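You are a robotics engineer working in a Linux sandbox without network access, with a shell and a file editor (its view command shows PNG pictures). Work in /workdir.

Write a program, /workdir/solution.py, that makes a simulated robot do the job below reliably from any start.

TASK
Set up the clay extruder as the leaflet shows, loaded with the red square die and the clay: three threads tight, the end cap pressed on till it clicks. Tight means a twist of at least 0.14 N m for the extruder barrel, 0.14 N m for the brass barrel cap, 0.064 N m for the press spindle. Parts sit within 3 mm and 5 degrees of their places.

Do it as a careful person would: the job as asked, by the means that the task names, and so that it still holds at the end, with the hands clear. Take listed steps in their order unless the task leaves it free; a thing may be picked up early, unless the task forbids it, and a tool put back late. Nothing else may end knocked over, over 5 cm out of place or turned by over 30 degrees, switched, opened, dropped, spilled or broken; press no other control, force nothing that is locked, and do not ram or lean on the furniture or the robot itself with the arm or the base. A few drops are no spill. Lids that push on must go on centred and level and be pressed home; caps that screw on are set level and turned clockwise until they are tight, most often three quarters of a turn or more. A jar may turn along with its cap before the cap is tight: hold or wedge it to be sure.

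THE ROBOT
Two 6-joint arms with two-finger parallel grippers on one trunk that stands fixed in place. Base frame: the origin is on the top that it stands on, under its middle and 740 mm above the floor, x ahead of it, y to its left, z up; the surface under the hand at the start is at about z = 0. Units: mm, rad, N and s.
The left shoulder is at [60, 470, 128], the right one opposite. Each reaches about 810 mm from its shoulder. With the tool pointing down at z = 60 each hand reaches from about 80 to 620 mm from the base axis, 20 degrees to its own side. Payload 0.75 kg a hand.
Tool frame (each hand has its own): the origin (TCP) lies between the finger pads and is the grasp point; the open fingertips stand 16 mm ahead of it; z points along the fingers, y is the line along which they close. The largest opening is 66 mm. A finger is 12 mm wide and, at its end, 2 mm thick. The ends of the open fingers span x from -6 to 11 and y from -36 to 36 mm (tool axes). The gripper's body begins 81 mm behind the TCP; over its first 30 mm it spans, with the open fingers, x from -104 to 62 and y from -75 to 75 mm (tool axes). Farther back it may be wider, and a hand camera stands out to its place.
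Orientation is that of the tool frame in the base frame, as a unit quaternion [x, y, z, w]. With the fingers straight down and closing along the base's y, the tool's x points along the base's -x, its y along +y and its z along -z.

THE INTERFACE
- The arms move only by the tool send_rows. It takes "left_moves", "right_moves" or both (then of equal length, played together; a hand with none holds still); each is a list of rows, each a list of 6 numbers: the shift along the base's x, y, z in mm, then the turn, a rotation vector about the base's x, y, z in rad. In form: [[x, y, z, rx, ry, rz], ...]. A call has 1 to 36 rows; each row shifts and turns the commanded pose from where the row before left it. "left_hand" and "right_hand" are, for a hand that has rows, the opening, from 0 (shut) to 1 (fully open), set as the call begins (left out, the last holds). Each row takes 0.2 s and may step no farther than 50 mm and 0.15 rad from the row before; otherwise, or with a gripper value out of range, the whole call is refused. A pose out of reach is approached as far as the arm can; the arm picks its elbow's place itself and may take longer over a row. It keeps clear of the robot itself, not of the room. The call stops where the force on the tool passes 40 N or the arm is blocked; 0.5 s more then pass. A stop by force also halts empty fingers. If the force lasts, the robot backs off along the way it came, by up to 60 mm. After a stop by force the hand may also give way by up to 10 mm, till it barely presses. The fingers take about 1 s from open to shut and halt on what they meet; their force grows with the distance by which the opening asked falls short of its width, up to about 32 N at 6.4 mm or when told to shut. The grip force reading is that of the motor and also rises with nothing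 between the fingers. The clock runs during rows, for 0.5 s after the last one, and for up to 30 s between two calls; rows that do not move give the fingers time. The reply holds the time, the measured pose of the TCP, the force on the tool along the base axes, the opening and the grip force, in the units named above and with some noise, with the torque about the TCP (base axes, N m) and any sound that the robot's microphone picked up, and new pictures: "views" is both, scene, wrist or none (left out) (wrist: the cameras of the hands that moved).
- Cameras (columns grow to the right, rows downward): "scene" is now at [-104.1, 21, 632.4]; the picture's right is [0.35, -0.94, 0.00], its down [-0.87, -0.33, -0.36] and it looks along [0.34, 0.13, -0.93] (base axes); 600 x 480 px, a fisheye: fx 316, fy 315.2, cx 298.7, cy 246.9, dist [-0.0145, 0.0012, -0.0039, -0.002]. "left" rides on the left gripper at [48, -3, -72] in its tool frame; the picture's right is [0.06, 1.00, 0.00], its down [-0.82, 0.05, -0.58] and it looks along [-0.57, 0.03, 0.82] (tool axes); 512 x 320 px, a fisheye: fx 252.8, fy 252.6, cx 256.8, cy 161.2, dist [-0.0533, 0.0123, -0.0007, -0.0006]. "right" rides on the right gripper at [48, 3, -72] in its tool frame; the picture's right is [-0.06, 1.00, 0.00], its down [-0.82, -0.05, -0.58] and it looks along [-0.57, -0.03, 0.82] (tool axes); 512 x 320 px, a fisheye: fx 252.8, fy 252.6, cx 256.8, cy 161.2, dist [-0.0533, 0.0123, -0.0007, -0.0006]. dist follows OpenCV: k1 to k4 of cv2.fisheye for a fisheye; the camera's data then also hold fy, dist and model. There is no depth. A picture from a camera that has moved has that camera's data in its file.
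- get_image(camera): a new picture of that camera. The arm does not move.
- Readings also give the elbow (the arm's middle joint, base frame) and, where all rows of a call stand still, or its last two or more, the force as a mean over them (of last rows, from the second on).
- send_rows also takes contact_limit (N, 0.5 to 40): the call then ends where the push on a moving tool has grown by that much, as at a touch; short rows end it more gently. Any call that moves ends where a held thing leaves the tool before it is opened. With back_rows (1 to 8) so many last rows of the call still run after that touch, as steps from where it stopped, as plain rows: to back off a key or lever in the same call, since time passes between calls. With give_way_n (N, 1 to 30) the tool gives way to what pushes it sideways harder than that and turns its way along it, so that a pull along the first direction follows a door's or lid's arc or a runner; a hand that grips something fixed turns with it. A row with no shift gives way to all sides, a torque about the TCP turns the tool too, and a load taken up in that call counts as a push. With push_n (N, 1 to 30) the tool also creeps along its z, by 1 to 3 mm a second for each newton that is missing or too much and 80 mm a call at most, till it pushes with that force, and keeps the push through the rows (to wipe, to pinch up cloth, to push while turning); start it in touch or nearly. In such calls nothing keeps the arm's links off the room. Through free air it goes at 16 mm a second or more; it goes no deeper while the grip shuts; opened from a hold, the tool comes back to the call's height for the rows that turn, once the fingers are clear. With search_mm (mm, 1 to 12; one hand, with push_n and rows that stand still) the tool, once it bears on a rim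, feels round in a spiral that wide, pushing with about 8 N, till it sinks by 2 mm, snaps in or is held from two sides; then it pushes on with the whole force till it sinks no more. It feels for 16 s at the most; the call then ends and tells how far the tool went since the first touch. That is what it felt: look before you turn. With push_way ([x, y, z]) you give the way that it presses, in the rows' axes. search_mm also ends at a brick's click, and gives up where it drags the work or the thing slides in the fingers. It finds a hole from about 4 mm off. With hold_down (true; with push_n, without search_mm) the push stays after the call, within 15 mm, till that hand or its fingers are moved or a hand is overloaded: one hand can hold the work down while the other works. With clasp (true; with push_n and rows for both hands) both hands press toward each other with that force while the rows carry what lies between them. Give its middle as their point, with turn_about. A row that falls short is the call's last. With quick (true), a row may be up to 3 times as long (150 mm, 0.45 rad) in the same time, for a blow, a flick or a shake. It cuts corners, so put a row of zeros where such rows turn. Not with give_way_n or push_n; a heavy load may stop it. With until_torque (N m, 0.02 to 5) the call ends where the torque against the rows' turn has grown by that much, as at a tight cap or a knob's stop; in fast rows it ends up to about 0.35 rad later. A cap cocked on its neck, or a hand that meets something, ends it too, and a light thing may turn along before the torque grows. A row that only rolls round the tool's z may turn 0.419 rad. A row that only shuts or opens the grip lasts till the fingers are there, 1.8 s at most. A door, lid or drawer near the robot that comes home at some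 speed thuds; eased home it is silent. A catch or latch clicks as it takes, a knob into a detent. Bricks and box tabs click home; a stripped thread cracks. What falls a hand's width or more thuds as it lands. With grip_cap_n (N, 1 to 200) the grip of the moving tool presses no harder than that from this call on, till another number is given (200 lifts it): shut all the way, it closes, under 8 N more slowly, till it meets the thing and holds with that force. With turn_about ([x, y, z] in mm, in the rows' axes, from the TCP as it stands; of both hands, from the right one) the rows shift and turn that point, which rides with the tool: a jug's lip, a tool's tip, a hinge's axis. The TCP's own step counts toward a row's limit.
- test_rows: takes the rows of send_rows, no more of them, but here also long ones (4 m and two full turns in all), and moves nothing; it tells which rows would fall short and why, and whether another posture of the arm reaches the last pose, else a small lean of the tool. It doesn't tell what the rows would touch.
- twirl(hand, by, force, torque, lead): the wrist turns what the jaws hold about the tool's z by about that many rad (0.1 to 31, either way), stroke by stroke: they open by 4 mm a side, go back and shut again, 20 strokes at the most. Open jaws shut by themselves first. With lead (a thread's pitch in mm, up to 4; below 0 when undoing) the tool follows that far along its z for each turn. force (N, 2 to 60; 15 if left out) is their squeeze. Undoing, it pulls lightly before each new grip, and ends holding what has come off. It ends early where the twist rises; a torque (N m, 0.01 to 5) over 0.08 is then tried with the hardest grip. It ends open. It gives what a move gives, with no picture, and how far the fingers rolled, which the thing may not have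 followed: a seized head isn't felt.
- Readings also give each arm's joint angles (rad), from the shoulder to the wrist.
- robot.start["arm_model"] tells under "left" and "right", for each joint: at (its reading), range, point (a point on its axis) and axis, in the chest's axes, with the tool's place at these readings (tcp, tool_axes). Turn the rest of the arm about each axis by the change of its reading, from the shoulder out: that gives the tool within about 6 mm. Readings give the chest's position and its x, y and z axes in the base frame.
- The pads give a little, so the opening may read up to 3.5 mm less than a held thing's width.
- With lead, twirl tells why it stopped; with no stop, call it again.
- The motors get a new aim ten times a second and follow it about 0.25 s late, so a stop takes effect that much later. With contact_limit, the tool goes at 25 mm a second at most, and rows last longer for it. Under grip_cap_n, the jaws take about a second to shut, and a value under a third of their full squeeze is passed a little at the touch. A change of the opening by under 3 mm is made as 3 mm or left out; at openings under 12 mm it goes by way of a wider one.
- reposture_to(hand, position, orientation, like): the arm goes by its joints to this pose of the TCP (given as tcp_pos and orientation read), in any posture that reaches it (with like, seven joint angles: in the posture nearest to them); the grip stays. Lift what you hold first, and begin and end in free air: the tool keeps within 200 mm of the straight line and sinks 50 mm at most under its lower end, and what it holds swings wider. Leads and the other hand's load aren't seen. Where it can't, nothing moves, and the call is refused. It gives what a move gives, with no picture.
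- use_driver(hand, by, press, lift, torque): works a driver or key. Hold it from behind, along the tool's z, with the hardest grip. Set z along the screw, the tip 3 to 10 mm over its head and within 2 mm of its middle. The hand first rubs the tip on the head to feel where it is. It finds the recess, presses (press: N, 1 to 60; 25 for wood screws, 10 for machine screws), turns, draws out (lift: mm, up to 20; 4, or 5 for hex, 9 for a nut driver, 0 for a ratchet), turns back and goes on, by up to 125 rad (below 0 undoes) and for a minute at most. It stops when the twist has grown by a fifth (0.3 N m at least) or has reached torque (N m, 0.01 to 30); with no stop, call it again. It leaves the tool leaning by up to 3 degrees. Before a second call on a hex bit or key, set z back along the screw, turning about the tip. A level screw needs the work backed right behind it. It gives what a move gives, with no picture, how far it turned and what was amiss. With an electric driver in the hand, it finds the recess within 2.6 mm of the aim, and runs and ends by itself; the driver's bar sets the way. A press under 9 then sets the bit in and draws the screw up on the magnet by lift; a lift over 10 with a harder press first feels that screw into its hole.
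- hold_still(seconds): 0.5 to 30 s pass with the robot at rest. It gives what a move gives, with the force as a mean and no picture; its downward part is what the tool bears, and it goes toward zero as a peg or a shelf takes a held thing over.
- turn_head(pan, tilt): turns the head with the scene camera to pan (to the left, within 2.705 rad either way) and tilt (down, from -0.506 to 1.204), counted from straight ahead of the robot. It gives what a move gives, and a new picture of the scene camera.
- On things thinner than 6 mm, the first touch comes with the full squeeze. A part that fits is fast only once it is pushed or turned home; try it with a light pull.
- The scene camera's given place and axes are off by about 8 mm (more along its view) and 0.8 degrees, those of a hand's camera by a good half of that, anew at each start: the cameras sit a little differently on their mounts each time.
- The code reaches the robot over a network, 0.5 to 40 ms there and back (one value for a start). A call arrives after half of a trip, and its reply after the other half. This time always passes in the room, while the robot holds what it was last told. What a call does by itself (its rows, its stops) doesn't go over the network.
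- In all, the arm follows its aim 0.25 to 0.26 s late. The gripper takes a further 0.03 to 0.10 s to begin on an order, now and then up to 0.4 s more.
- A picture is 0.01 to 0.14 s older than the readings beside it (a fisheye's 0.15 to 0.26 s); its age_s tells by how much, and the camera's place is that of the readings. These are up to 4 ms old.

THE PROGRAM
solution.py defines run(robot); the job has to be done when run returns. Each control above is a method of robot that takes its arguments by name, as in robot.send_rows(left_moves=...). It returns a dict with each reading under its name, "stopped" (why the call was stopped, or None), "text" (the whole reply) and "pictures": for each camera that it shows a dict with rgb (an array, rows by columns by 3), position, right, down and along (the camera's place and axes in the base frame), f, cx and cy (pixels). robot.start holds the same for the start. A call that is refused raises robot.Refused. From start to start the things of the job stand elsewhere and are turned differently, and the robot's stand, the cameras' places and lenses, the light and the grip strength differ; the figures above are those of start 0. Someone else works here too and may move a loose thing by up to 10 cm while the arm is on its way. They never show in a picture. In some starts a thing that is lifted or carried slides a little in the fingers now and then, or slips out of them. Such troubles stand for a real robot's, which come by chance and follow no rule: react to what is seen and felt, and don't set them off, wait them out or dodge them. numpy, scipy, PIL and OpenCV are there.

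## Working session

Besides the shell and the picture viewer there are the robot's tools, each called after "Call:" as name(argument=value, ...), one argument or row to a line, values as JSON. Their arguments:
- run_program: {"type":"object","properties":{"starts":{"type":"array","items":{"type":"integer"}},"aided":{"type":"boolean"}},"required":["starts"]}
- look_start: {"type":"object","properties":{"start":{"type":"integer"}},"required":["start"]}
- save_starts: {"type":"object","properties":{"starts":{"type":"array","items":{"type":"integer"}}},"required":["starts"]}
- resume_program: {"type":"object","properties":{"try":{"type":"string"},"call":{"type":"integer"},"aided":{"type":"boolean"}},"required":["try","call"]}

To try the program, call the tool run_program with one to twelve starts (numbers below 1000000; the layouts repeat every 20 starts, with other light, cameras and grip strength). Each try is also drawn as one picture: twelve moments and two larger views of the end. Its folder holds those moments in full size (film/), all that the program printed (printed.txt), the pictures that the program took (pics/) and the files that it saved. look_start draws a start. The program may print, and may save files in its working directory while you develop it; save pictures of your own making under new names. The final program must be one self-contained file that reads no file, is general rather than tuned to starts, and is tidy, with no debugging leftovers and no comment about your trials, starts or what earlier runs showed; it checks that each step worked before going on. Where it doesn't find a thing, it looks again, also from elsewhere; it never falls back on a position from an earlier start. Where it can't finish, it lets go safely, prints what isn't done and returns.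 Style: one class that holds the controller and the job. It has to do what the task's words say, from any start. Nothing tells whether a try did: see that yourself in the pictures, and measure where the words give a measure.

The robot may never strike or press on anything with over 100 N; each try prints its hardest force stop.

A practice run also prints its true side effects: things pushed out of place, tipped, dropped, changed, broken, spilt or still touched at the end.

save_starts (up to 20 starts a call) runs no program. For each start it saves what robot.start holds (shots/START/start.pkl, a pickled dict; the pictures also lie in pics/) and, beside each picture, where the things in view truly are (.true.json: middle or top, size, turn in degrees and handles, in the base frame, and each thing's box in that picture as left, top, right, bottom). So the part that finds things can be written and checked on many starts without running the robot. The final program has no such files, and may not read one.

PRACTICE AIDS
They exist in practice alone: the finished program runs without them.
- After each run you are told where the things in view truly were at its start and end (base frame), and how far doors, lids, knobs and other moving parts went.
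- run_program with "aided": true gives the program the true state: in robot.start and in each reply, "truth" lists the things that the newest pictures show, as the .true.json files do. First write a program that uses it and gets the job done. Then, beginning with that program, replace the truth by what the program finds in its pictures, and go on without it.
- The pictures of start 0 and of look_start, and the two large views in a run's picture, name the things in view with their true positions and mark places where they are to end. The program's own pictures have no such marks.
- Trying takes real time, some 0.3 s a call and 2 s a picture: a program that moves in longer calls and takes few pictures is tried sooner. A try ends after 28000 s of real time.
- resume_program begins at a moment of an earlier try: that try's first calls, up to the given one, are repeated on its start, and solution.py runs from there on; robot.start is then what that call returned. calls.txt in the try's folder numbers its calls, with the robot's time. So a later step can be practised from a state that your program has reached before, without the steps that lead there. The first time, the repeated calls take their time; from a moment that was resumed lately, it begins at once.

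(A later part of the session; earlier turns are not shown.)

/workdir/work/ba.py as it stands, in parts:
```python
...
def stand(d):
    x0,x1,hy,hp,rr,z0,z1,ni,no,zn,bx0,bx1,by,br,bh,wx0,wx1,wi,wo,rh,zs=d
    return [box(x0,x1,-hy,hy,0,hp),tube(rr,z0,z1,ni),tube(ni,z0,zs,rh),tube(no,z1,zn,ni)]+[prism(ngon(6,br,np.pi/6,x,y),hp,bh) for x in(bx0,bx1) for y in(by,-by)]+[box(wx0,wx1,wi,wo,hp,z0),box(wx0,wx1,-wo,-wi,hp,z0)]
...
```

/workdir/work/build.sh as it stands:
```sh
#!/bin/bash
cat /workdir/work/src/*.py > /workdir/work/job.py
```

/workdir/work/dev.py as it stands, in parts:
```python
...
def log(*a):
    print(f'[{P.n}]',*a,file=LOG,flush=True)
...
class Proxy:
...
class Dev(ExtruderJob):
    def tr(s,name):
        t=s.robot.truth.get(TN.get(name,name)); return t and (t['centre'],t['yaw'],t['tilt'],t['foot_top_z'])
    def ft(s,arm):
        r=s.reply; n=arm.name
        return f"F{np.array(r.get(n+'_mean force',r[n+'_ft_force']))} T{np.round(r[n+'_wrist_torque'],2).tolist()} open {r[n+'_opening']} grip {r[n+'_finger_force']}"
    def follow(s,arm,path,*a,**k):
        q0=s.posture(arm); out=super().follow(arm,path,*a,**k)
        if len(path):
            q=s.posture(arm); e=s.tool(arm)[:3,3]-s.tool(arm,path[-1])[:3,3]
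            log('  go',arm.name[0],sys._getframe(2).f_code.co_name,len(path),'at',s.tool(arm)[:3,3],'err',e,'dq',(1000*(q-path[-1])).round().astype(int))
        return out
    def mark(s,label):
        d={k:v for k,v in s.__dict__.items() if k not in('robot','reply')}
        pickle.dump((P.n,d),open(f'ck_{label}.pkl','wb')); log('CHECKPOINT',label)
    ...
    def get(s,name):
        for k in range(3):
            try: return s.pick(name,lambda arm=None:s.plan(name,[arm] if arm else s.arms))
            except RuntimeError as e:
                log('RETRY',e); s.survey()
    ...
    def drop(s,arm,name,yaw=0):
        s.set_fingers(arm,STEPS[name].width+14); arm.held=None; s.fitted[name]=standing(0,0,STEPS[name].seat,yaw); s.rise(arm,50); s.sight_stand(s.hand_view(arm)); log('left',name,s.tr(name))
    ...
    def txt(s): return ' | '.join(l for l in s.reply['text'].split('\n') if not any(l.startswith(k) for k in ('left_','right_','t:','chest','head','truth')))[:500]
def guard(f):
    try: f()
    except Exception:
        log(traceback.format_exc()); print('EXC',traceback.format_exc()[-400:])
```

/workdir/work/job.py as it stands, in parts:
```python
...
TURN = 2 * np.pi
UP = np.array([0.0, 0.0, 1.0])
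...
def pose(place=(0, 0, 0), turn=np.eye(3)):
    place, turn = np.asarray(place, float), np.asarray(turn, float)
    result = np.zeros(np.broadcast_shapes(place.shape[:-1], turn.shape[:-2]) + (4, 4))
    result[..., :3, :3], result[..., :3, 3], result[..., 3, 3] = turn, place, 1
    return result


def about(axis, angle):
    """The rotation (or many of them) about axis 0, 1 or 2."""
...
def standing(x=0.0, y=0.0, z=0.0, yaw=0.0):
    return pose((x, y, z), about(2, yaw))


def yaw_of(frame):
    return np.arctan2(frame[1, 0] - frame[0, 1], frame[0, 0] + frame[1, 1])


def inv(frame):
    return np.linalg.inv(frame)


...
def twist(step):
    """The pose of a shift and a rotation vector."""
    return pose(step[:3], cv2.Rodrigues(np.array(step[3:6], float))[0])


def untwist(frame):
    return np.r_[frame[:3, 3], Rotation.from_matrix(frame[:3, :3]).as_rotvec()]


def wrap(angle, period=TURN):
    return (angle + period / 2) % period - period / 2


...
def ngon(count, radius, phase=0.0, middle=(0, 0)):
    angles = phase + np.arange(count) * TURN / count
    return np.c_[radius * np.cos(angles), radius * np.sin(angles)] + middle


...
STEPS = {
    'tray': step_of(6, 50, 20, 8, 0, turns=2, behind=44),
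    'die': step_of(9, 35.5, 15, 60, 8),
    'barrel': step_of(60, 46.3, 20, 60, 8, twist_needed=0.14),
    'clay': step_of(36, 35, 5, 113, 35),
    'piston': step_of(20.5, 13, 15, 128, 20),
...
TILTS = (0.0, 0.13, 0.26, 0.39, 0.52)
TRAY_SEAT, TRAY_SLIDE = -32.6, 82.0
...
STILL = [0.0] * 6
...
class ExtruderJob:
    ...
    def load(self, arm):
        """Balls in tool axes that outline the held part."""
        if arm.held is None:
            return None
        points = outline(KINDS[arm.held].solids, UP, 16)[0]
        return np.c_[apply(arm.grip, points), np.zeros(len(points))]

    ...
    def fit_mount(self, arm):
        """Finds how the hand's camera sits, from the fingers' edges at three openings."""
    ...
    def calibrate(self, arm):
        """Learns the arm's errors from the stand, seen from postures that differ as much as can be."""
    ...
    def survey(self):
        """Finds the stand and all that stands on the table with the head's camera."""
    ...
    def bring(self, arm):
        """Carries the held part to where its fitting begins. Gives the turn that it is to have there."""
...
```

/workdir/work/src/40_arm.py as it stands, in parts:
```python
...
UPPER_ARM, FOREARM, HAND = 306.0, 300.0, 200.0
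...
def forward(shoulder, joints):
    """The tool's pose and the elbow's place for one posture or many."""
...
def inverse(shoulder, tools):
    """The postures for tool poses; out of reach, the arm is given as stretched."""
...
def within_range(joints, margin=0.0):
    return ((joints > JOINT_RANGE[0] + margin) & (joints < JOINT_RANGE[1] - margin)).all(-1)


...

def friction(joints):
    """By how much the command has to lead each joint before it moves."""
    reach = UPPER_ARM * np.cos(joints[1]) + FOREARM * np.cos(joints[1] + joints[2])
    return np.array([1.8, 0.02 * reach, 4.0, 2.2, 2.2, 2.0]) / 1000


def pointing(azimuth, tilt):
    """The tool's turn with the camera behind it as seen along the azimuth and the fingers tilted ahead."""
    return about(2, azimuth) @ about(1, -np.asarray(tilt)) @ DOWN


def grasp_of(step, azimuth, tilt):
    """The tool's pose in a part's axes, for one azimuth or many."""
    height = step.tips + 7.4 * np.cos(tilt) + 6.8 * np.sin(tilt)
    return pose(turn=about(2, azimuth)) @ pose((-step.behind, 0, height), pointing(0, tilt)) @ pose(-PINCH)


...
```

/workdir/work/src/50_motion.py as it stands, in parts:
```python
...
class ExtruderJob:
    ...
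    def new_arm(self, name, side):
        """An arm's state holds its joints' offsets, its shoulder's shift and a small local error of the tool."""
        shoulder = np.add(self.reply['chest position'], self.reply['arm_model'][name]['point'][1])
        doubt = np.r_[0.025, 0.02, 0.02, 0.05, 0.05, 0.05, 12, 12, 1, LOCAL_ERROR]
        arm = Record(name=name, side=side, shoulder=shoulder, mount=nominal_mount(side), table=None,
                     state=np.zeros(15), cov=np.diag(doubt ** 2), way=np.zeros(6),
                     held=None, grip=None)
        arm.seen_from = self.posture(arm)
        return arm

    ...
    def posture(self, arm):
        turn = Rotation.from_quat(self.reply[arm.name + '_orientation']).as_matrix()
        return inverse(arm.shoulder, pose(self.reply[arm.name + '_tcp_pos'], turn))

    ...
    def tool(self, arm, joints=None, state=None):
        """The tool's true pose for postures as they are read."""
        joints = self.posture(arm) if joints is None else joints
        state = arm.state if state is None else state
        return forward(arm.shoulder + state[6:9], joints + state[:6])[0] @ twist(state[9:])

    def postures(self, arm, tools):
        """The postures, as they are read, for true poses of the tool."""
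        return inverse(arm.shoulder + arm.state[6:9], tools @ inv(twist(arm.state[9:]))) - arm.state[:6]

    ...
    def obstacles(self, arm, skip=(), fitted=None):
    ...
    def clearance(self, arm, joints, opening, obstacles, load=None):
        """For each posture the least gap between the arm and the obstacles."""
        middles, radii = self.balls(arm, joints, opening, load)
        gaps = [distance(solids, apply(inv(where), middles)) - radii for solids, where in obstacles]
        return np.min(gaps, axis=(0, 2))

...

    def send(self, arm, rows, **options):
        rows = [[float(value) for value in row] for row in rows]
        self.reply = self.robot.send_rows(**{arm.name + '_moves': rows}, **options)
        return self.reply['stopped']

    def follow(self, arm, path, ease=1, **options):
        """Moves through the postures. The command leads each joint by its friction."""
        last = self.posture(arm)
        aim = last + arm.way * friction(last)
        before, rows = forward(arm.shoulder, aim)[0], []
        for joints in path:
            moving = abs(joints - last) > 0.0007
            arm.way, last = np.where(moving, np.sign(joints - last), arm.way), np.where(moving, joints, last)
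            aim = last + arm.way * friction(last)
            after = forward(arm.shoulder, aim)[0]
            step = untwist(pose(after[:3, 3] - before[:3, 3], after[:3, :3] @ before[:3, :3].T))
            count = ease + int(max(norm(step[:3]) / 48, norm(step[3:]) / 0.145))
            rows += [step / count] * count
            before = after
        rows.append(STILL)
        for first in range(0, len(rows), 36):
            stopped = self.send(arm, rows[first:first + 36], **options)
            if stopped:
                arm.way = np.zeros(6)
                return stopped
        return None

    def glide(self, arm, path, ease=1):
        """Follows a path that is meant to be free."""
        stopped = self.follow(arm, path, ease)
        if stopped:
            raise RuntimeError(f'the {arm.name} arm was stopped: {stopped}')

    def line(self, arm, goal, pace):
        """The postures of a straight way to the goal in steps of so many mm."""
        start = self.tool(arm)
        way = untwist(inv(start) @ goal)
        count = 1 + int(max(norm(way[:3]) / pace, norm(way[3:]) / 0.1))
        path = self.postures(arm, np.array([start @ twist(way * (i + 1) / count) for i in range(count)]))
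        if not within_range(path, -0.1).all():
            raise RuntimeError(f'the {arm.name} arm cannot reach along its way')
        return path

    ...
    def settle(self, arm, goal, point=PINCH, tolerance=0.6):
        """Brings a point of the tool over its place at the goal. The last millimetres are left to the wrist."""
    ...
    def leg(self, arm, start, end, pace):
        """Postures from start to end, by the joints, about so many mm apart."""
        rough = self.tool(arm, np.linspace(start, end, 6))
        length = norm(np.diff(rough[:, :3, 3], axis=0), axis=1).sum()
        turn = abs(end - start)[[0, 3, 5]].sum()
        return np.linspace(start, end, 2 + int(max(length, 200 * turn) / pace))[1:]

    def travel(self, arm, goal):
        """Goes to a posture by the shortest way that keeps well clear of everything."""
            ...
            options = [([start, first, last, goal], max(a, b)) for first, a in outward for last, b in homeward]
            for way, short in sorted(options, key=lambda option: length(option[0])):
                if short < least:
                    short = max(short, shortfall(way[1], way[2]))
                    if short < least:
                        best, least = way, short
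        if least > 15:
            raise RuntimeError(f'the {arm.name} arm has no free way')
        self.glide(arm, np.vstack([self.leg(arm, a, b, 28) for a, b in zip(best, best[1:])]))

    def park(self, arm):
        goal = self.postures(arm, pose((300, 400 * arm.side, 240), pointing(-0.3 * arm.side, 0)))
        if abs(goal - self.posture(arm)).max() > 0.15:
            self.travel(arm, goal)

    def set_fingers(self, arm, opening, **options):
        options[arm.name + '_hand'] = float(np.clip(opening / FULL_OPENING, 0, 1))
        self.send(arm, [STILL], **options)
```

```bash
cd /workdir; head -c 700 runs/015_start0/calls.txt; echo; ls runs/015_start0 | grep -v -E '^(f0|o0)'; grep -E "  go . (travel|rise)" runs/015_start0/log.txt | cut -c1-130; cat work/lag.py work/fr.py | head -60
```

```text
1 3.0 s send_rows
2 5.9 s send_rows
3 7.2 s turn_head
4 7.3 s get_image
5 13.1 s send_rows
6 13.8 s send_rows
7 14.9 s send_rows
8 15.7 s send_rows
9 17.1 s send_rows
10 17.8 s send_rows
11 21.7 s send_rows
12 22.4 s send_rows
13 26.9 s send_rows
14 27.7 s send_rows
15 35.5 s send_rows
16 36.3 s send_rows
17 41.9 s send_rows
18 42.6 s send_rows
19 46.4 s send_rows
20 47.5 s send_rows
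21 48.3 s send_rows
22 49.4 s send_rows
23 50.1 s send_rows
24 51.5 s send_rows
25 52.3 s send_rows
26 55.9 s send_rows
27 56.6 s send_rows
28 61.7 s send_rows
29 62.5 s send_rows
30 69.1 s send_rows
31 69.8 s send_rows
32 75.2 s send_rows
33 76.0 s send_rows
34 80.5 s send_rows
35 81.6 s send_rows
36 84.3 s sen
calls.txt
ck_barrel.pkl
film
film.png
log.txt
pics
printed.txt
solution.py
[1]   go l travel 11 at [300.1 399.8 242.2] err [ 0.1 -0.2  2.2] dq [ 11  -4  10 -15  11  11]
[2]   go r travel 11 at [ 300.6 -399.8  244.3] err [0.6 0.2 4.3] dq [-13  -3  16  16  14  -7]
[11]   go l travel 15 at [306.3  43.7 108. ] err [-0.4  1.9 -6.1] dq [  0  -6 -11   4  -5  -1]
[13]   go l travel 15 at [268.7 -26.5  94.9] err [-0.8  0.4 -1.9] dq [ -9 -22  29  20  35   4]
[15]   go l travel 33 at [410.9  92.8 125.5] err [ 1.9 -0.7 -1.7] dq [  4 -60  96  -5  93 -30]
[17]   go l travel 23 at [243.2  56.4 130.2] err [-1.   0.5  2.9] dq [-13 -19  42  24  68  -1]
[19]   go l travel 14 at [300.3 396.3 248. ] err [ 0.3 -3.7  8. ] dq [ -6   1  26  -9  16 -15]
[26]   go r travel 14 at [308.1 -64.8 110.2] err [-1.9 -2.3 -6.8] dq [  3  -8 -10  -5   1   4]
[28]   go r travel 17 at [275.5  40.9  94.6] err [ 2.  -0.2 -3.4] dq [  5 -37  50 -25  44  -9]
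[30]   go r travel 28 at [383.5 -25.2 126.9] err [-0.   2.2 -4.2] dq [  3 -72 115  -3  99  -1]
[32]   go r travel 22 at [261.9 -25.3 102. ] err [ 0.1 -1.1  4.1] dq [  6 -28  60  -6  91   3]
[34]   go r travel 18 at [ 302.5 -398.1  247.9] err [2.5 1.9 7.9] dq [-12  -9  34  21  23  -3]
[36]   go l travel 10 at [494.3 348.2  95.3] err [-0.1 -0.3 -6.1] dq [  4 -15   2 -11   1   8]
[38]   go l travel 2 at [492.5 345.8  50.3] err [0.3 0.5 3.8] dq [-1 11 -4  7 -4 -3]
[49]   go l rise 5 at [491.2 344.8  46.6] err [-0.3 -1.  -4.2] dq [ 1 -8 -3 -8 -8 10]
[51]   go l travel 18 at [362.7  -2.8 129.1] err [ 3.2  1.9 -1.7] dq [ 2 -8 10 13  8  1]
[74]   go l rise 5 at [360.4  -7.2 133.3] err [-1.5 -2.7 -3.5] dq [-4 -5 -2 -3 -9 -1]
[76]   go l travel 17 at [301.5 400.3 251.1] err [ 1.5  0.3 11.1] dq [ 3  4 34  0 23  2]
[78]   go l travel 4 at [342.4 414.7 172.1] err [ 0.3  0.6 -0.1] dq [ 4 -1  0 -2  0  1]
[80]   go l travel 2 at [344.1 413.2 118.1] err [-0.7 -0.1  0.9] dq [-5  7 -3  8 -2 -8]
[89]   go l rise 5 at [344.1 415.2  99.1] err [-1.3  1.3 -3.7] dq [ 1 -7 -5  5 -2  0]
[91]   go l travel 20 at [362.3  -7.  174.8] err [ 2.2 -1.9 -7.3] dq [  3 -21  14  -3   2   7]
import sys,pickle; sys.path.insert(0,'/workdir/work')
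from job import *
np.set_printoptions(precision=2,suppress=True,linewidth=200)
D=pickle.load(open(sys.argv[1],'rb'))
for d in D:
    f=lambda q:forward(d['sh'],q)[0]; R=f(d['q'])[:3,:3]; J=slopes(f,d['q']); J=np.vstack([R@J[:3]/1000,R@J[3:]])
    d['tau']=J.T@np.r_[d['F'],d['T']]; d['taum']=J.T@np.r_[d['M'],d['T']]; d['lag']=1000*(d['cmd']-d['q'])
for i,d in enumerate(D[:32]): print(d['k'],(1000*(d['cmd']-D[i-1]['cmd'])).round().astype(int),d['lag'].round(1),d['tau'])
L=np.array([d['lag'] for d in D])
for key in ('tau','taum'):
  T=np.array([d[key] for d in D])
  for j in range(6):
    c=np.polyfit(T[:,j],L[:,j],1); print(key,j,c,np.std(L[:,j]-np.polyval(c,T[:,j])).round(2),np.std(L[:,j]).round(2))
import sys,pickle,os; sys.path.insert(0,'work')
from kin2 import *
JJ=[0,1,3,4,5,6]
for s in (6,8):
    A,log=pickle.load(open(f'runs/006_start{s}/log.pkl','rb')); rows=[];prev=None
    for i,(h,kind,p,R,r) in enumerate(log):
        m=A[h]; q=ik(m,pose(r[h+'_tcp_pos'],Rotation.from_quat(r[h+'_orientation']).as_matrix()),r[h+'_joint angles']); qc=ik(m,pose(p,R),q)
        e=(qc-q)[JJ]*1e3; dq=(q-prev)[JJ]*1e3 if prev is not None else e*0; prev=q
        T,J,_=jac(m,q); w=np.r_[np.array(r.get(h+'_mean force',r[h+'_ft_force']))*1e-3,r[h+'_wrist_torque']]
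        rows.append(np.r_[e,dq,(J.T@w)[JJ],tau(m,q)[JJ]])
        if s==6 and i<26: print(kind,np.round(e,0),np.round(dq,0),np.round((J.T@w)[JJ],2))
    rows=np.array(rows)
    for b in range(4):
        x=rows[b*42+1:b*42+42]; print(s,log[b*42][0],x[0,19:21])
        print('  +',np.array([np.mean(x[x[:,6+j]>2.5,j]) for j in range(6)]),np.array([np.std(x[x[:,6+j]>2.5,j]) for j in range(6)]))
        print('  -',np.array([np.mean(x[x[:,6+j]<-2.5,j]) for j in range(6)]),np.array([np.std(x[x[:,6+j]<-2.5,j]) for j in range(6)]))
        print('  K',np.array([np.polyfit(x[:,j],x[:,12+j],1)[0]*1e3 for j in range(6)]))
```

```bash
cd /workdir; for d in runs/005* runs/006* runs/015* runs/016*; do echo $d $(ls -l --time-style=+%T $d | awk 'NR>1{print $6}' | sort | sed -n '1p;$p' | tr '\n' ' ') $(wc -l < $d/calls.txt) $(tail -1 $d/calls.txt) pics $(ls $d/pics | wc -l); done; ls runs/005_start0 runs/006_start6; cat runs/005_start0/solution.py | head -50; ls -l --time-style=+%T runs/015_start0/f0*.pkl | awk '{print $6,$7}' | sed 's/runs.015_start0.//' | tr '\n' ' '
```

```text
runs/005_start0 00:00:00 02:52:23 69 69 88.9 s send_rows pics 74
runs/005_start13 00:00:00 02:51:56 51 51 66.7 s send_rows pics 56
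runs/005_start19 00:00:00 02:52:32 65 65 81.5 s send_rows pics 70
runs/005_start4 00:00:00 02:52:21 69 69 86.3 s send_rows pics 74
runs/005_start6 00:00:00 02:52:42 69 69 86.9 s send_rows pics 74
runs/005_start8 00:00:00 02:51:58 55 55 70.7 s send_rows pics 60
runs/006_start6 00:00:00 03:07:15 168 168 235.1 s hold_still pics 6
runs/006_start8 00:00:00 03:07:27 168 168 238.5 s hold_still pics 6
runs/015_start0 00:00:00 04:02:26 143 143 263.2 s send_rows pics 116
runs/016_start0 00:00:00 04:08:08 181 181 343.1 s send_rows pics 50
runs/005_start0:
calls.txt
film
film.png
fing_left0.pkl
fing_left0.png
fing_left1.pkl
fing_left1.png
fing_left2.pkl
fing_left2.png
fing_left3.pkl
fing_left3.png
fing_right0.pkl
fing_right0.png
fing_right1.pkl
fing_right1.png
fing_right2.pkl
fing_right2.png
fing_right3.pkl
fing_right3.png
pics
printed.txt
scene.pkl
scene.png
solution.py
st_left0.pkl
st_left0.png
st_left1.pkl
st_left1.png
st_left10.pkl
st_left10.png
st_left11.pkl
st_left11.png
st_left2.pkl
st_left2.png
st_left3.pkl
st_left3.png
st_left4.pkl
st_left4.png
st_left5.pkl
st_left5.png
st_left6.pkl
st_left6.png
st_left7.pkl
st_left7.png
st_left8.pkl
st_left8.png
st_left9.pkl
st_left9.png
st_right0.pkl
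st_right0.png
st_right1.pkl
st_right1.png
st_right10.pkl
st_right10.png
st_right11.pkl
st_right11.png
st_right2.pkl
st_right2.png
st_right3.pkl
st_right3.png
st_right4.pkl
st_right4.png
st_right5.pkl
st_right5.png
st_right6.pkl
st_right6.png
st_right7.pkl
st_right7.png
st_right8.pkl
st_right8.png
st_right9.pkl
st_right9.png

runs/006_start6:
calls.txt
film
film.png
log.pkl
pics
printed.txt
solution.py
import numpy as np, cv2, pickle
from scipy.spatial.transform import Rotation as Rot
DOWN=np.array([[-1,0,0],[0,1,0],[0,0,-1.]])
def Rz(a): return Rot.from_euler('z',a,degrees=True).as_matrix()
def Ry(a): return Rot.from_euler('y',a,degrees=True).as_matrix()
def Rx(a): return Rot.from_euler('x',a,degrees=True).as_matrix()
class B:
    def __init__(s,robot):
        s.r=robot; s.last=robot.start; s.n=0
        s.cmd={h:s.pose(h) for h in ('left','right')}
    def pose(s,h):
        return np.array(s.last[h+'_tcp_pos']),Rot.from_quat(s.last[h+'_orientation']).as_matrix()
    def move(s,h,p,R,step=30,**k):
        p0,R0=s.cmd[h]
        p=np.array(p,float)
        W=p-200*R[:,2]-np.array([60,470 if h=='left' else -470,128])
        if np.linalg.norm(W)>602: print('too far',h,p); return None
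        d=np.array(p)-p0; rv=Rot.from_matrix(R@R0.T).as_rotvec()
        n=int(max(1,np.ceil(np.linalg.norm(d)/step),np.ceil(np.linalg.norm(rv)/.12)))
        rows=[list(map(float,np.r_[d,rv]/n))]*n+[[0]*6]*2
        s.last=s.r.send_rows(**{h+'_moves':rows},**k)
        s.cmd[h]=(p,R)
        pp,RR=s.pose(h)
        print('move',h,np.round(p),'err',np.round(pp-p,1),np.round(np.degrees(Rot.from_matrix(RR@R.T).as_rotvec()),1),s.last['stopped'],s.last[h+'_joint angles'],s.last.get(h+'_mean force'))
        return s.last
    def snap(s,c,name):
        r=s.r.get_image(camera=c); p=r['pictures'][c]
        r['read']={k:v for k,v in s.last.items() if k!='pictures'}
        cv2.imwrite(name+'.png',p['rgb'][:,:,::-1]); pickle.dump(r,open(name+'.pkl','wb'))
        return p
def run(robot):
    b=B(robot)
    T={t['name']:t for t in robot.start['truth']}
    S=np.array(T['round die']['centre'])+[100,-200,0]
    b.move('right',[300,-380,240],DOWN)
    b.move('left',[300,380,240],DOWN)
    robot.turn_head(pan=0,tilt=1.2)
    b.snap('scene','scene')
    for k,o in enumerate((1,.66,.33,0)):
        b.last=robot.send_rows(left_moves=[[0]*6]*6,right_moves=[[0]*6]*6,left_hand=o,right_hand=o)
        for h in ('left','right'): b.snap(h,f'fing_{h}{k}')
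    b.last=robot.send_rows(left_moves=[[0]*6]*6,right_moves=[[0]*6]*6,left_hand=1,right_hand=1)
    for h,sg in (('left',1),('right',-1)):
        k=0
        b.move(h,[S[0]-60,S[1]+sg*100,170],DOWN)
        for dx,dy,z,yaw,pitch in ((-60,0,150,0,0),(-60,0,130,0,0),(-60,0,150,0,0),(-60,0,150,-45*sg,0),(-60,0,150,-90*sg,0),(-60,0,150,45*sg,0),(-10,0,130,0,0),(-10,0,130,-60*sg,0),(-100,0,130,0,-20),(-60,80,170,-50*sg,0),(0,60,200,-60*sg,0),(-120,40,150,0,0)):
            if b.move(h,[S[0]+dx,S[1]+sg*dy,z],Rz(yaw)@Ry(pitch)@DOWN): b.snap(h,f'st_{h}{k}')
            k+=1
        b.move(h,[300,sg*380,240],DOWN)
03:58:31 f0006_1.pkl 03:58:32 f0008_1.pkl 03:58:34 f0010_1.pkl 03:58:38 f0012_1.pkl 03:58:42 f0014_1.pkl 03:58:48 f0016_1.pkl 03:58:53 f0018_1.pkl 03:58:58 f0021_1.pkl 03:59:00 f0023_1.pkl 03:59:02 f0025_1.pkl 03:59:06 f0027_1.pkl 03:59:10 f0029_1.pkl 03:59:16 f0031_1.pkl 03:59:20 f0033_1.pkl 03:59:26 f0037_1.pkl 03:59:26 f0037_2.pkl 03:59:28 f0039_1.pkl 03:59:28 f0039_2.pkl 03:59:38 f0050_1.pkl 03:59:44 f0052_1.pkl 03:59:44 f0052_2.pkl 03:59:47 f0054_1.pkl 03:59:47 f0054_2.pkl 04:00:01 f0064_1.pkl 04:00:01 f0064_2.pkl 04:00:15 f0075_1.pkl 04:00:19 f0079_1.pkl 04:00:20 f0079_2.pkl 04:00:22 f0081_1.pkl 04:00:22 f0081_2.pkl 04:00:30 f0090_1.pkl 04:00:36 f0092_1.pkl 04:00:36 f0092_2.pkl 04:00:39 f0094_1.pkl 04:00:39 f0094_2.pkl 04:00:42 f0097_1.pkl 04:00:42 f0097_2.pkl 
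```

```bash
cd /workdir; cat > solution.py <<'E'
import sys; sys.path.insert(0,'/workdir/work')
from dev import *
class J(Dev):
    def send(s,arm,rows,**k):
        st=super().send(arm,rows,**k)
        for r in rows: arm.cmd=pose(arm.cmd[:3,3]+r[:3],twist(np.r_[0,0,0,r[3:]])[:3,:3]@arm.cmd[:3,:3])
        if st: arm.cmd=forward(arm.shoulder,s.posture(arm))[0]
        return st
def run(robot):
    j=J(Proxy(robot)); D=[]; rng=np.random.default_rng(1)
    def go():
        for a in j.arms: a.cmd=forward(a.shoulder,j.posture(a))[0]
        def rec(a,k): D.append(dict(k=k,h=a.name,cmd=inverse(a.shoulder,a.cmd),q=j.posture(a),way=a.way.copy(),sh=a.shoulder,F=j.reply[a.name+'_ft_force']))
        j.survey()
        for a in j.arms:
            rec(a,'park0')
            T=pose((300,390*a.side,250),pointing(-.3*a.side,0))
            j.reply=j.robot.reposture_to(hand=a.name,position=T[:3,3].tolist(),orientation=Rotation.from_matrix(T[:3,:3]).as_quat().tolist(),like=list(j.reply[a.name+'_joint angles'])); a.cmd=T; log(j.txt())
            j.send(a,[STILL]*3); rec(a,'rep')
            n=0
            while n<24:
                T=pose((rng.uniform(0,480),a.side*rng.uniform(-80,420),rng.uniform(60,270)),about(2,-a.side*.9+rng.uniform(-1.5,1.5))@pointing(0,rng.choice([0,0,.26,.5])))
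                q=j.postures(a,T)
                if not within_range(q,.05) or j.clearance(a,q,66,j.obstacles(a))[0]<45: continue
                try: j.travel(a,q)
                except RuntimeError: continue
                n+=1; rec(a,'go')
                for sg in (1,-1):
                    j.follow(a,[j.posture(a)+sg*np.array([.01,.015,.012,.012,.012,.012])],ease=3); rec(a,'+' if sg>0 else '-')
            j.park(a); rec(a,'park')
            st=j.send(a,[[0,0,0,0,0,-.1]]*5,until_torque=.02); log('stop',st); rec(a,'stop'); j.send(a,[STILL]*4); rec(a,'after'); j.send(a,[STILL]*4); rec(a,'after')
            st=j.send(a,[[0,0,10,0,0,0]]*3,contact_limit=.5); log('stop',st); rec(a,'stop'); j.send(a,[STILL]*4); rec(a,'after'); 
            j.send(a,[[0,0,-5,0,0,0]]*4+[STILL]);rec(a,'down'); j.send(a,[[0,0,5,0,0,0]]*4+[STILL]);rec(a,'up')
        pickle.dump(D,open('D.pkl','wb'))
    guard(go)
E
```

```text
(no output)
```

Call:
run_program(
  starts=[0,4],
)

```text
start 0: the program ran to its end; ended at 366 s after 172 calls; force stops 0; side effects: none; picture: runs/017_start0/film.png
truly, at the start (base frame, mm): catch tray middle [354.0, 218.0, 9.0], turned -155.0 degrees; square die middle [488.0, 328.0, 9.0], turned -71.0 degrees; terracotta clay roll middle [33.0, 147.0, 25.0], turned 127.0 degrees; piston middle [124.0, 51.0, 16.0], turned -53.0 degrees; hand wheel middle [221.0, -119.0, 7.0], turned -129.0 degrees; extruder barrel middle [344.0, 399.0, 44.0], turned 6.0 degrees; brass barrel cap middle [275.0, 95.0, 18.0], turned 75.0 degrees; press spindle middle [322.0, -168.0, 51.0], turned -82.0 degrees; end cap middle [205.0, -241.0, 8.0], turned 87.0 degrees; spindle block middle [322.0, -168.0, 16.0], turned -82.0 degrees; round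 die middle [250.0, 180.0, 9.0], turned -90.0 degrees; triangle die middle [250.0, 320.0, 9.0], turned -90.0 degrees; leaflet middle [610.0, 28.0, 133.0], turned -93.0 degrees
truly, at the end (base frame, mm): catch tray middle [354.0, 218.0, 9.0], turned -155.0 degrees; square die middle [488.0, 328.0, 9.0], turned -71.0 degrees; terracotta clay roll middle [33.0, 147.0, 25.0], turned 127.0 degrees; piston middle [124.0, 51.0, 16.0], turned -53.0 degrees; hand wheel middle [221.0, -119.0, 7.0], turned -129.0 degrees; extruder barrel middle [344.0, 399.0, 44.0], turned 6.0 degrees; brass barrel cap middle [275.0, 95.0, 18.0], turned 75.0 degrees; press spindle middle [322.0, -168.0, 51.0], turned -82.0 degrees; end cap middle [205.0, -241.0, 8.0], turned 87.0 degrees; triangle die middle [250.0, 320.0, 9.0], turned -90.0 degrees; round die middle [250.0, 180.0, 9.0], turned -90.0 degrees; spindle block middle [322.0, -168.0, 16.0], turned -82.0 degrees

start 4: the program ran to its end; ended at 379 s after 172 calls; force stops 0; side effects: none; picture: runs/017_start4/film.png
truly, at the start (base frame, mm): catch tray middle [285.0, 173.0, 9.0], turned 17.0 degrees; square die middle [377.0, 194.0, 9.0], turned -54.0 degrees; terracotta clay roll middle [459.0, 300.0, 25.0], turned 59.0 degrees; piston middle [407.0, 96.0, 16.0], turned 14.0 degrees; hand wheel middle [350.0, -329.0, 7.0], turned -8.0 degrees; extruder barrel middle [43.0, 106.0, 44.0], turned 166.0 degrees; brass barrel cap middle [134.0, -65.0, 18.0], turned 89.0 degrees; press spindle middle [250.0, -147.0, 51.0], turned -109.0 degrees; end cap middle [114.0, -291.0, 8.0], turned 61.0 degrees; spindle block middle [250.0, -147.0, 16.0], turned -109.0 degrees; round die middle [200.0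, 180.0, 9.0], turned -90.0 degrees; leaflet middle [608.0, 5.0, 133.0], turned -88.0 degrees; triangle die middle [200.0, 320.0, 9.0], turned -90.0 degrees
truly, at the end (base frame, mm): catch tray middle [285.0, 173.0, 9.0], turned 17.0 degrees; square die middle [377.0, 194.0, 9.0], turned -54.0 degrees; terracotta clay roll middle [459.0, 300.0, 25.0], turned 59.0 degrees; piston middle [407.0, 96.0, 16.0], turned 14.0 degrees; hand wheel middle [350.0, -329.0, 7.0], turned -8.0 degrees; extruder barrel middle [43.0, 106.0, 44.0], turned 166.0 degrees; brass barrel cap middle [134.0, -65.0, 18.0], turned 89.0 degrees; press spindle middle [250.0, -147.0, 51.0], turned -109.0 degrees; end cap middle [114.0, -291.0, 8.0], turned 61.0 degrees; triangle die middle [200.0, 320.0, 9.0], turned -90.0 degrees; round die middle [200.0, 180.0, 9.0], turned -90.0 degrees; spindle block middle [250.0, -147.0, 16.0], turned -109.0 degrees; celadon glaze jar middle [660.0, 480.0, 43.0], turned -110.0 degrees
```

```bash
cd /workdir; work/lg "fit |  go " 200; cat > work/sag.py <<'E'
import sys,pickle,glob; sys.path.insert(0,'/workdir/work')
from job import *
np.set_printoptions(precision=1,suppress=True,linewidth=200)
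for f in sorted(glob.glob('runs/017*/D.pkl')):
  D=pickle.load(open(f,'rb'))
  for h in ('left','right'):
    d=[x for x in D if x['h']==h]
    if 'start0' in f:
      for x in d:
        if x['k'] not in 'go+-': print(h,x['k'],1000*(x['cmd']-x['q']),forward(x['sh'],x['q'])[0][:3,3])
    P=[x for x in d if x['k']=='+']; M=[x for x in d if x['k']=='-']
    e=lambda L:np.array([1000*(x['cmd']-x['q']) for x in L]); q=np.array([x['q'] for x in P])
    mid=(e(P)+e(M))/2; fr=(e(P)-e(M))/2
    T,el=forward(np.zeros(3),q); r1=np.cos(q[:,1]); r2=np.cos(q[:,1]+q[:,2]); rad=np.c_[np.cos(q[:,0]),np.sin(q[:,0])]; r3=(T[:,:2,2]*rad).sum(1); t3=T[:,1,2]*rad[:,0]-T[:,0,2]*rad[:,1]
    A=np.c_[r1,r2,r3,t3,1+0*r1]
    print(f,h)
    for j in range(6):
        o=[]
        for Y in (mid,fr):
            c=np.linalg.lstsq(A,Y[:,j],rcond=None)[0]; o.append(f'{c} res {np.std(Y[:,j]-A@c):.1f} mean {Y[:,j].mean():.1f} sd {Y[:,j].std():.1f}')
        print(' ',j,' | '.join(o))
E
python3 work/sag.py
```

```text
/workdir/runs/017_start4/
[5] 
[80] stop None
[83] STOP send_rows stopped in row 1 (left hand): the force on the tool changed by as much as was asked; the commanded pose now lies on the row's line, as far along as the tool got
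[83] stop stopped in row 1 (left hand): the force on the tool changed by as much as was asked; the commanded pose now lies on the row's line, as far along as the tool got
[87] 
[166] stop None
[169] STOP send_rows stopped in row 1 (right hand): the force on the tool changed by as much as was asked; the commanded pose now lies on the row's line, as far along as the tool got
[169] stop stopped in row 1 (right hand): the force on the tool changed by as much as was asked; the commanded pose now lies on the row's line, as far along as the tool got
left park0 [ -7.7   5.1 -10.7  12.1  -9.   -6. ] [299.8 399.6 242. ]
left rep [-3.9  0.6 17.9  2.3  4.7 -7.1] [298.  391.2 244.5]
left park [-2.6 12.4  7.3 -1.7 -4.8  0.8] [300.9 401.2 241.2]
left stop [ 0.7  6.1 12.2 -2.9  2.2  3.7] [300.5 400.7 241.3]
left after [ 0.7  6.1 11.9 -2.9  1.9  3.8] [300.5 400.7 241.4]
left after [ 0.8  5.8 12.2 -2.9  1.8  3.9] [300.4 400.7 241.4]
left stop [-0.  0.  0. -0.  0.  0.] [301.  400.5 243.2]
left after [ 0.4 -1.4  5.2 -0.   3.8  0.4] [300.6 400.5 242. ]
left down [-0.  -2.1  8.1 -0.5  2.   2.5] [299.6 401.  221.3]
left up [ 0.  -3.1 23.   0.7  9.7 -0.2] [298.3 401.1 237.1]
runs/017_start0/D.pkl left
  0 [ 0.6 -9.9 -4.5 -4.4  9.8] res 1.7 mean 0.2 sd 1.9 | [ 0.6 -3.3  2.2  0.3  5.2] res 1.2 mean 2.2 sd 1.3
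  1 [12.  -9.1 -2.9  0.4 17.2] res 2.2 mean 10.4 sd 4.6 | [ 8.7 -0.7  1.4 -0.8  9.5] res 1.6 mean 10.5 sd 3.4
  2 [ 7.1 20.5 -2.7  1.2 -7.4] res 3.4 mean 13.5 sd 4.4 | [ -4.8  24.4  -0.8   2.3 -16. ] res 2.0 mean 6.6 sd 2.7
  3 [ -1.6  18.5   1.2  14.9 -17.5] res 1.3 mean -0.3 sd 2.3 | [ -0.   14.4  -0.4  -1.2 -10.9] res 1.3 mean 3.0 sd 1.4
  4 [  4.1  -1.6 -12.5   3.7   3.5] res 2.4 mean 1.8 sd 3.3 | [ -3.7  14.4  -7.5   5.8 -10.6] res 1.6 mean 2.0 sd 2.6
  5 [  0.1 -18.2  -3.3   0.1  18. ] res 2.8 mean 0.2 sd 2.9 | [  0.4  26.1   2.7  -2.1 -22.7] res 2.2 mean 2.8 sd 2.5
right park0 [ 14.    1.7 -14.5 -14.6 -16.1  10.1] [ 299.2 -400.9  244. ]
right rep [ 5.  -1.9 17.7 -5.6  6.6  5.7] [ 298.  -390.8  245.2]
right park [-3.2 18.  -4.6 -1.  -6.9  1.6] [ 301.4 -400.6  249.3]
right stop [ 1.1 10.2  2.7 -1.8 -3.7  6.2] [ 300.1 -401.9  249.1]
right after [ 1.   9.8  3.3 -1.8 -3.4  6.2] [ 300.  -401.9  249. ]
right after [ 0.9  9.5  3.5 -1.8 -3.5  6.1] [ 299.9 -401.9  249. ]
right stop [-0.  0. -0.  0.  0. -0.] [ 300.2 -401.8  249.2]
right after [ 0.3 -0.4  1.   0.   0.6  0.3] [ 300.1 -401.9  249. ]
right down [-0.9 -0.7  2.3  1.2 -1.  -2.8] [ 299.5 -402.   228.7]
right up [-0.5 -2.5 17.5  1.7  8.   2. ] [ 298.4 -402.5  244.6]
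runs/017_start0/D.pkl right
  0 [ 3.9 -7.8  1.4 11.7  5.9] res 2.2 mean -1.4 sd 3.4 | [ 1.7  1.5 -2.4 -1.1  1.4] res 1.4 mean 2.7 sd 1.7
  1 [14.2  3.5 -1.4 -2.2  4.1] res 2.3 mean 8.6 sd 5.6 | [9.1 3.  1.2 0.4 5.8] res 1.0 mean 9.5 sd 3.2
  2 [  2.4  25.1   5.4  -0.2 -14.3] res 2.5 mean 10.3 sd 2.9 | [-6.1  7.7 -0.5  0.3 -1.4] res 3.2 mean 5.3 sd 3.8
  3 [ -0.2  16.6   1.1   2.3 -17.1] res 1.9 mean -1.3 sd 2.2 | [-0.4  2.8  3.2 -0.3 -0.1] res 1.2 mean 2.8 sd 1.3
  4 [ 3.8  6.3  0.6 -3.4 -7.4] res 2.4 mean -0.9 sd 2.9 | [-4.1 -2.  -0.   1.9  4. ] res 2.3 mean 1.7 sd 2.8
  5 [  5.  -35.8   3.3  14.3  33.2] res 2.2 mean -0.6 sd 4.0 | [ 1.4 10.7 -6.1 -2.6 -7.8] res 2.1 mean 2.1 sd 2.5
runs/017_start4/D.pkl left
  0 [ 0.8 -0.4 -0.3 -1.3 -0.4] res 1.5 mean -0.6 sd 1.6 | [ 1.1  4.8 -0.   3.2 -3.4] res 1.4 mean 1.4 sd 1.5
  1 [ 13.9  27.4   7.7   0.1 -17.6] res 2.5 mean 11.5 sd 5.7 | [10.2  1.4 -1.4 -1.5  7.7] res 0.9 mean 10.7 sd 3.7
  2 [ 2.7 -1.6 -8.2  2.9 10.7] res 2.1 mean 9.0 sd 2.4 | [ -6.6  19.8   6.4   3.3 -12.5] res 1.9 mean 5.8 sd 3.1
  3 [ 0.2  6.7  1.2  6.7 -6.5] res 1.9 mean -0.1 sd 2.1 | [ -0.6 -10.3  -4.    0.5  13.4] res 1.4 mean 3.2 sd 1.5
  4 [  0.5 -15.4  -7.9   1.9  15.5] res 1.8 mean 0.2 sd 2.0 | [ -4.4  22.3   4.3   4.  -20.6] res 1.7 mean 0.3 sd 2.4
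  5 [ 1.1 -8.6 -0.3 -2.5  7.5] res 1.9 mean -0.5 sd 2.0 | [ 0.1  7.7 -1.6 -0.9 -5.1] res 2.0 mean 2.3 sd 2.0
runs/017_start4/D.pkl right
  0 [ 3.9 -8.1  1.4  0.9  5.7] res 2.1 mean -1.5 sd 2.5 | [ 0.   0.  -4.5 -1.1  2.5] res 1.2 mean 2.2 sd 1.4
  1 [14.2 19.9 -2.9 -3.6 -9.4] res 1.8 mean 11.1 sd 5.8 | [10.  -1.6  1.5 -1.  10.8] res 1.4 mean 10.6 sd 3.9
  2 [-1.   2.6  4.6  6.   2.4] res 2.0 mean 5.0 sd 2.8 | [-3.9  9.5  0.7 -0.  -2.4] res 2.0 mean 6.2 sd 2.6
  3 [ -0.7  21.8   1.9   8.8 -21.8] res 2.2 mean -1.0 sd 3.4 | [ 0.3 -5.3  6.4  1.2  7.7] res 1.1 mean 3.1 sd 1.5
  4 [-1.7  2.4 -3.5  3.2 -6.3] res 2.2 mean -4.4 sd 2.4 | [-3.3  7.2  0.5 -0.5 -4.5] res 1.9 mean 2.0 sd 2.3
  5 [  4.4 -36.9   5.8  -0.4  35.6] res 2.6 mean 1.3 sd 3.3 | [  0.5  21.1 -12.3  -4.7 -18.1] res 1.5 mean 1.3 sd 2.8
```

```bash
cd /workdir; python3 - <<'E'
import re
def sub(f,a,b,cnt=1):
    p='work/src/'+f; s=open(p).read(); assert a in s,(f,a); open(p,'w').write(s.replace(a,b,cnt))
sub('40_arm.py','''def friction(joints):
    """By how much the command has to lead each joint before it moves."""
    reach = UPPER_ARM * np.cos(joints[1]) + FOREARM * np.cos(joints[1] + joints[2])
    return np.array([1.8, 0.02 * reach, 4.0, 2.2, 2.2, 2.0]) / 1000
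''','''def lead(joints, way):
    """By how much the command has to lead each joint, for its sag and for its friction in the way that it moves."""
    upper, fore = np.cos(joints[1]), np.cos(joints[1] + joints[2])
    sag = np.array([0, 13.5 * upper + 6.5 * fore, 9.5 * fore, 0, 0, 0])
    return (sag + way * np.array([1.8, 9.5 * upper + 7 * fore, 5.0, 2.4, 1.6, 2.0])) / 1000
''')
sub('50_motion.py','''state=np.zeros(15), cov=np.diag(doubt ** 2), way=np.zeros(6),
                     held=None, grip=None)
        arm.seen_from = self.posture(arm)
''','''state=np.zeros(15), cov=np.diag(doubt ** 2), way=np.zeros(6), bias=np.zeros(6),
                     anchored=False, held=None, grip=None)
        arm.seen_from = self.posture(arm)
        arm.command = forward(shoulder, arm.seen_from + lead(arm.seen_from, 0))[0]
''')
s=open('work/src/50_motion.py').read()
a=s.index('    def send(self'); b=s.index('    def line(self')
s=s[:a]+'''    def send(self, arm, rows, **options):
        """Sends rows and keeps track of the commanded pose. Gives the reason of a stop."""
        rows = [[float(value) for value in row] for row in rows]
        self.reply = self.robot.send_rows(**{arm.name + '_moves': rows}, **options)
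        for step in map(twist, rows):
            arm.command = pose(step[:3, 3] + arm.command[:3, 3], step[:3, :3] @ arm.command[:3, :3])
        if self.reply['stopped']:
            arm.command, arm.anchored = forward(arm.shoulder, self.posture(arm))[0], False
        return self.reply['stopped']

    def follow(self, arm, path, ease=1, **options):
        """Moves through the postures. The command leads each joint by its sag and its friction."""
        last, before, rows = self.posture(arm), arm.command, []
        for joints in path:
            moving = abs(joints - last) > 0.0007
            arm.way, last = np.where(moving, np.sign(joints - last), arm.way), np.where(moving, joints, last)
            after = forward(arm.shoulder, last + lead(last, arm.way) + arm.bias)[0]
            step = untwist(pose(after[:3, 3] - before[:3, 3], after[:3, :3] @ before[:3, :3].T))
            count = ease + int(max(norm(step[:3]) / 48, norm(step[3:]) / 0.145))
            rows += [step / count] * count
            before = after
        rows.append(STILL)
        for first in range(0, len(rows), 36):
            stopped = self.send(arm, rows[first:first + 36], **options)
            if stopped:
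                return stopped
        return None

    def lag(self, arm):
        """How far each joint trails its command beyond what sag and friction explain."""
        joints = self.posture(arm)
        return inverse(arm.shoulder, arm.command) - joints - lead(joints, arm.way) - arm.bias

    def glide(self, arm, path, ease=1):
        """Follows a path that is meant to be free, and learns what is left of the joints' lag."""
        stopped = self.follow(arm, path, ease)
        if stopped:
            raise RuntimeError(f'the {arm.name} arm was stopped: {stopped}')
        arm.bias = arm.bias + self.lag(arm)

    def relax(self, arm):
        """Takes the push off the hand where it is."""
        arm.way = np.zeros(6)
        self.follow(arm, [self.posture(arm)], ease=2)

'''+s[b:]
s=s.replace('''        self.glide(arm, np.vstack([self.leg(arm, a, b, 28)''','''        arm.bias = np.zeros(6)
        self.glide(arm, np.vstack([self.leg(arm, a, b, 28)''')
s=s.replace('''        if abs(goal - self.posture(arm)).max() > 0.15:
            self.travel(arm, goal)
''','''        if abs(goal - self.posture(arm)).max() > 0.15:
            self.travel(arm, goal)
        if not arm.anchored:
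            arm.command, arm.anchored = forward(arm.shoulder, goal)[0], True
            self.reply = self.robot.reposture_to(
                hand=arm.name, position=arm.command[:3, 3].tolist(), like=list(self.reply[arm.name + '_joint angles']),
                orientation=Rotation.from_matrix(arm.command[:3, :3]).as_quat().tolist())
''')
open('work/src/50_motion.py','w').write(s)
E
cat > work/src/80_fitting.py <<'E'

    # -------- fitting

    def foot(self, arm):
        """Where the held part's foot is, in the stand's axes."""
        return (inv(self.stand) @ self.tool(arm) @ arm.grip)[:3, 3]

    def lower(self, arm, yaw, rest, push=6.0):
        """Sets the held part down on the axis till its foot is at the height rest. Tells whether it got there.

        The soft arm is told to go a little deeper, which presses gently. A part that bears on a rim is
        rubbed round in growing circles till it slips in.
        """
        step, back = STEPS[arm.held], inv(arm.grip)
        over = self.stand @ standing(z=step.seat + step.depth + 2, yaw=yaw) @ back
        self.glide(arm, self.line(arm, over, 2))
        self.settle(arm, over, arm.grip[:3, 3], 0.5)
        heights = np.arange(self.foot(arm)[2], rest - 1, -1.5)
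        for radius in (0, 2, 3.5, 5):
            if radius:
                places = np.c_[ngon(12, radius), np.full(12, max(self.foot(arm)[2] - push, rest - push))]
                places = np.vstack([places, [0, 0, places[0, 2]]])
            else:
                places = np.outer(np.r_[heights, rest - push / 2, rest - push], UP)
            self.follow(arm, self.postures(arm, self.stand @ pose(places, about(2, yaw)) @ back))
            if self.foot(arm)[2] < rest + 1.2:
                return True
        return False

    def arc(self, arm, name, hold):
        """The longest run of turns, clockwise, through which a hand can follow a part round the axis."""
        yaws = np.linspace(TURN, 0, 72, endpoint=False)
        joints = self.postures(arm, self.stand @ pose(turn=about(2, yaws)) @ hold)
        fine = within_range(joints, 0.1)
        fine[fine] = self.clearance(arm, joints[fine], STEPS[name].width + 14, self.obstacles(arm, ('stand',))) > 10
        runs = [np.cumprod(np.roll(fine, -first)).sum() for first in range(72)]
        return yaws[np.argmax(runs)] - np.arange(max(runs)) * TURN / 72
E
work/build.sh
cat > solution.py <<'E'
import sys; sys.path.insert(0,'/workdir/work')
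from dev import *
def run(robot):
    j=Dev(Proxy(robot))
    def go():
        j.survey()
        for a in j.arms: j.fit_mount(a); j.calibrate(a); j.park(a)
        j.fitted['tray']=standing(TRAY_SEAT,0,8)
        name='die'; arm=j.get(name); yaw=j.bring(arm); log(j.lower(arm,yaw,60),j.foot(arm),j.ft(arm)); j.relax(arm); j.drop(arm,name,yaw)
        name='barrel'; j.park(arm); arm=j.get(name); yaw=j.bring(arm); log(j.lower(arm,yaw,66),j.foot(arm),j.ft(arm)); j.mark('barrel')
        j.thread(arm,name,66,yaw,2)
    guard(go)
E
cat >> work/dev.py <<'E'
def thread(j,arm,name,z,yaw,pitch,limit=.12,crack=True):
    st=STEPS[name]; hold=standing(z=z)@inv(arm.grip); total=0
    yaws=j.arc(arm,name,hold); yaws=yaws+wrap(yaw-yaws[0]-.01)+0*yaw-wrap(yaw-yaws[0]-.01)
    k=np.argmin(abs(wrap(yaws-yaw))); yaws=yaws[k:]; push=5
    for stroke in range(30):
        path=j.postures(arm,j.stand@pose(np.outer((yaws-yaws[0])*pitch/TURN-push,UP),about(2,yaws))@hold)
        stop=j.follow(arm,path,until_torque=limit,views='wrist')
        now=yaw_of(inv(j.stand)@j.tool(arm)@inv(hold)); done=(yaws[0]-now+.2)%TURN-.2; total+=done; z-=done*pitch/TURN
        log('turn',len(path),round(total/TURN,2),round(z,1),(inv(j.stand)@j.tool(arm)@inv(hold))[:3,3],j.ft(arm),j.tr(name),(1000*j.lag(arm)).round())
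        if stop: break
        j.relax(arm); j.set_fingers(arm,st.width+14); push=0
        arm.held=None
        opts=[(len(j.arc(arm,name,standing(z=z)@grasp_of(st,0,t)))-20*t,t) for t in TILTS]; tilt=max(opts)[1]
        hold=standing(z=z)@grasp_of(st,0,tilt); yaws=j.arc(arm,name,hold); k=np.argmin(abs(wrap(yaws-now)))
        back=j.postures(arm,j.stand@pose(turn=about(2,yaws[:k+1][::-1]))@hold)
        j.glide(arm,np.vstack([back[:-1:2],back[-1:]])); j.settle(arm,j.stand@standing(yaw=yaws[0])@hold,tolerance=1); j.set_fingers(arm,0,grip_cap_n=st.force)
        log('regrip',tilt,len(yaws))
    j.mark(name+'_stop'); j.relax(arm); j.send(arm,[STILL],views='wrist'); log('relaxed',j.ft(arm),j.tr(name),(1000*j.lag(arm)).round())
    hold=standing(z=z)@inv(standing(z=z,yaw=now))@inv(j.stand)@j.tool(arm)
    for k in range(1,24 if crack else 8):
        j.follow(arm,[j.postures(arm,j.stand@standing(yaw=now-.015*k)@hold)],views='wrist' if k%4==0 else 'none')
        log('fine',k,round(wrap(now-yaw_of(inv(j.stand)@j.tool(arm)@inv(hold)))*1000),j.ft(arm),j.tr(name) if k%4==0 else '',(1000*j.lag(arm)).round())
Dev.thread=thread
E
```

```text
(no output)
```

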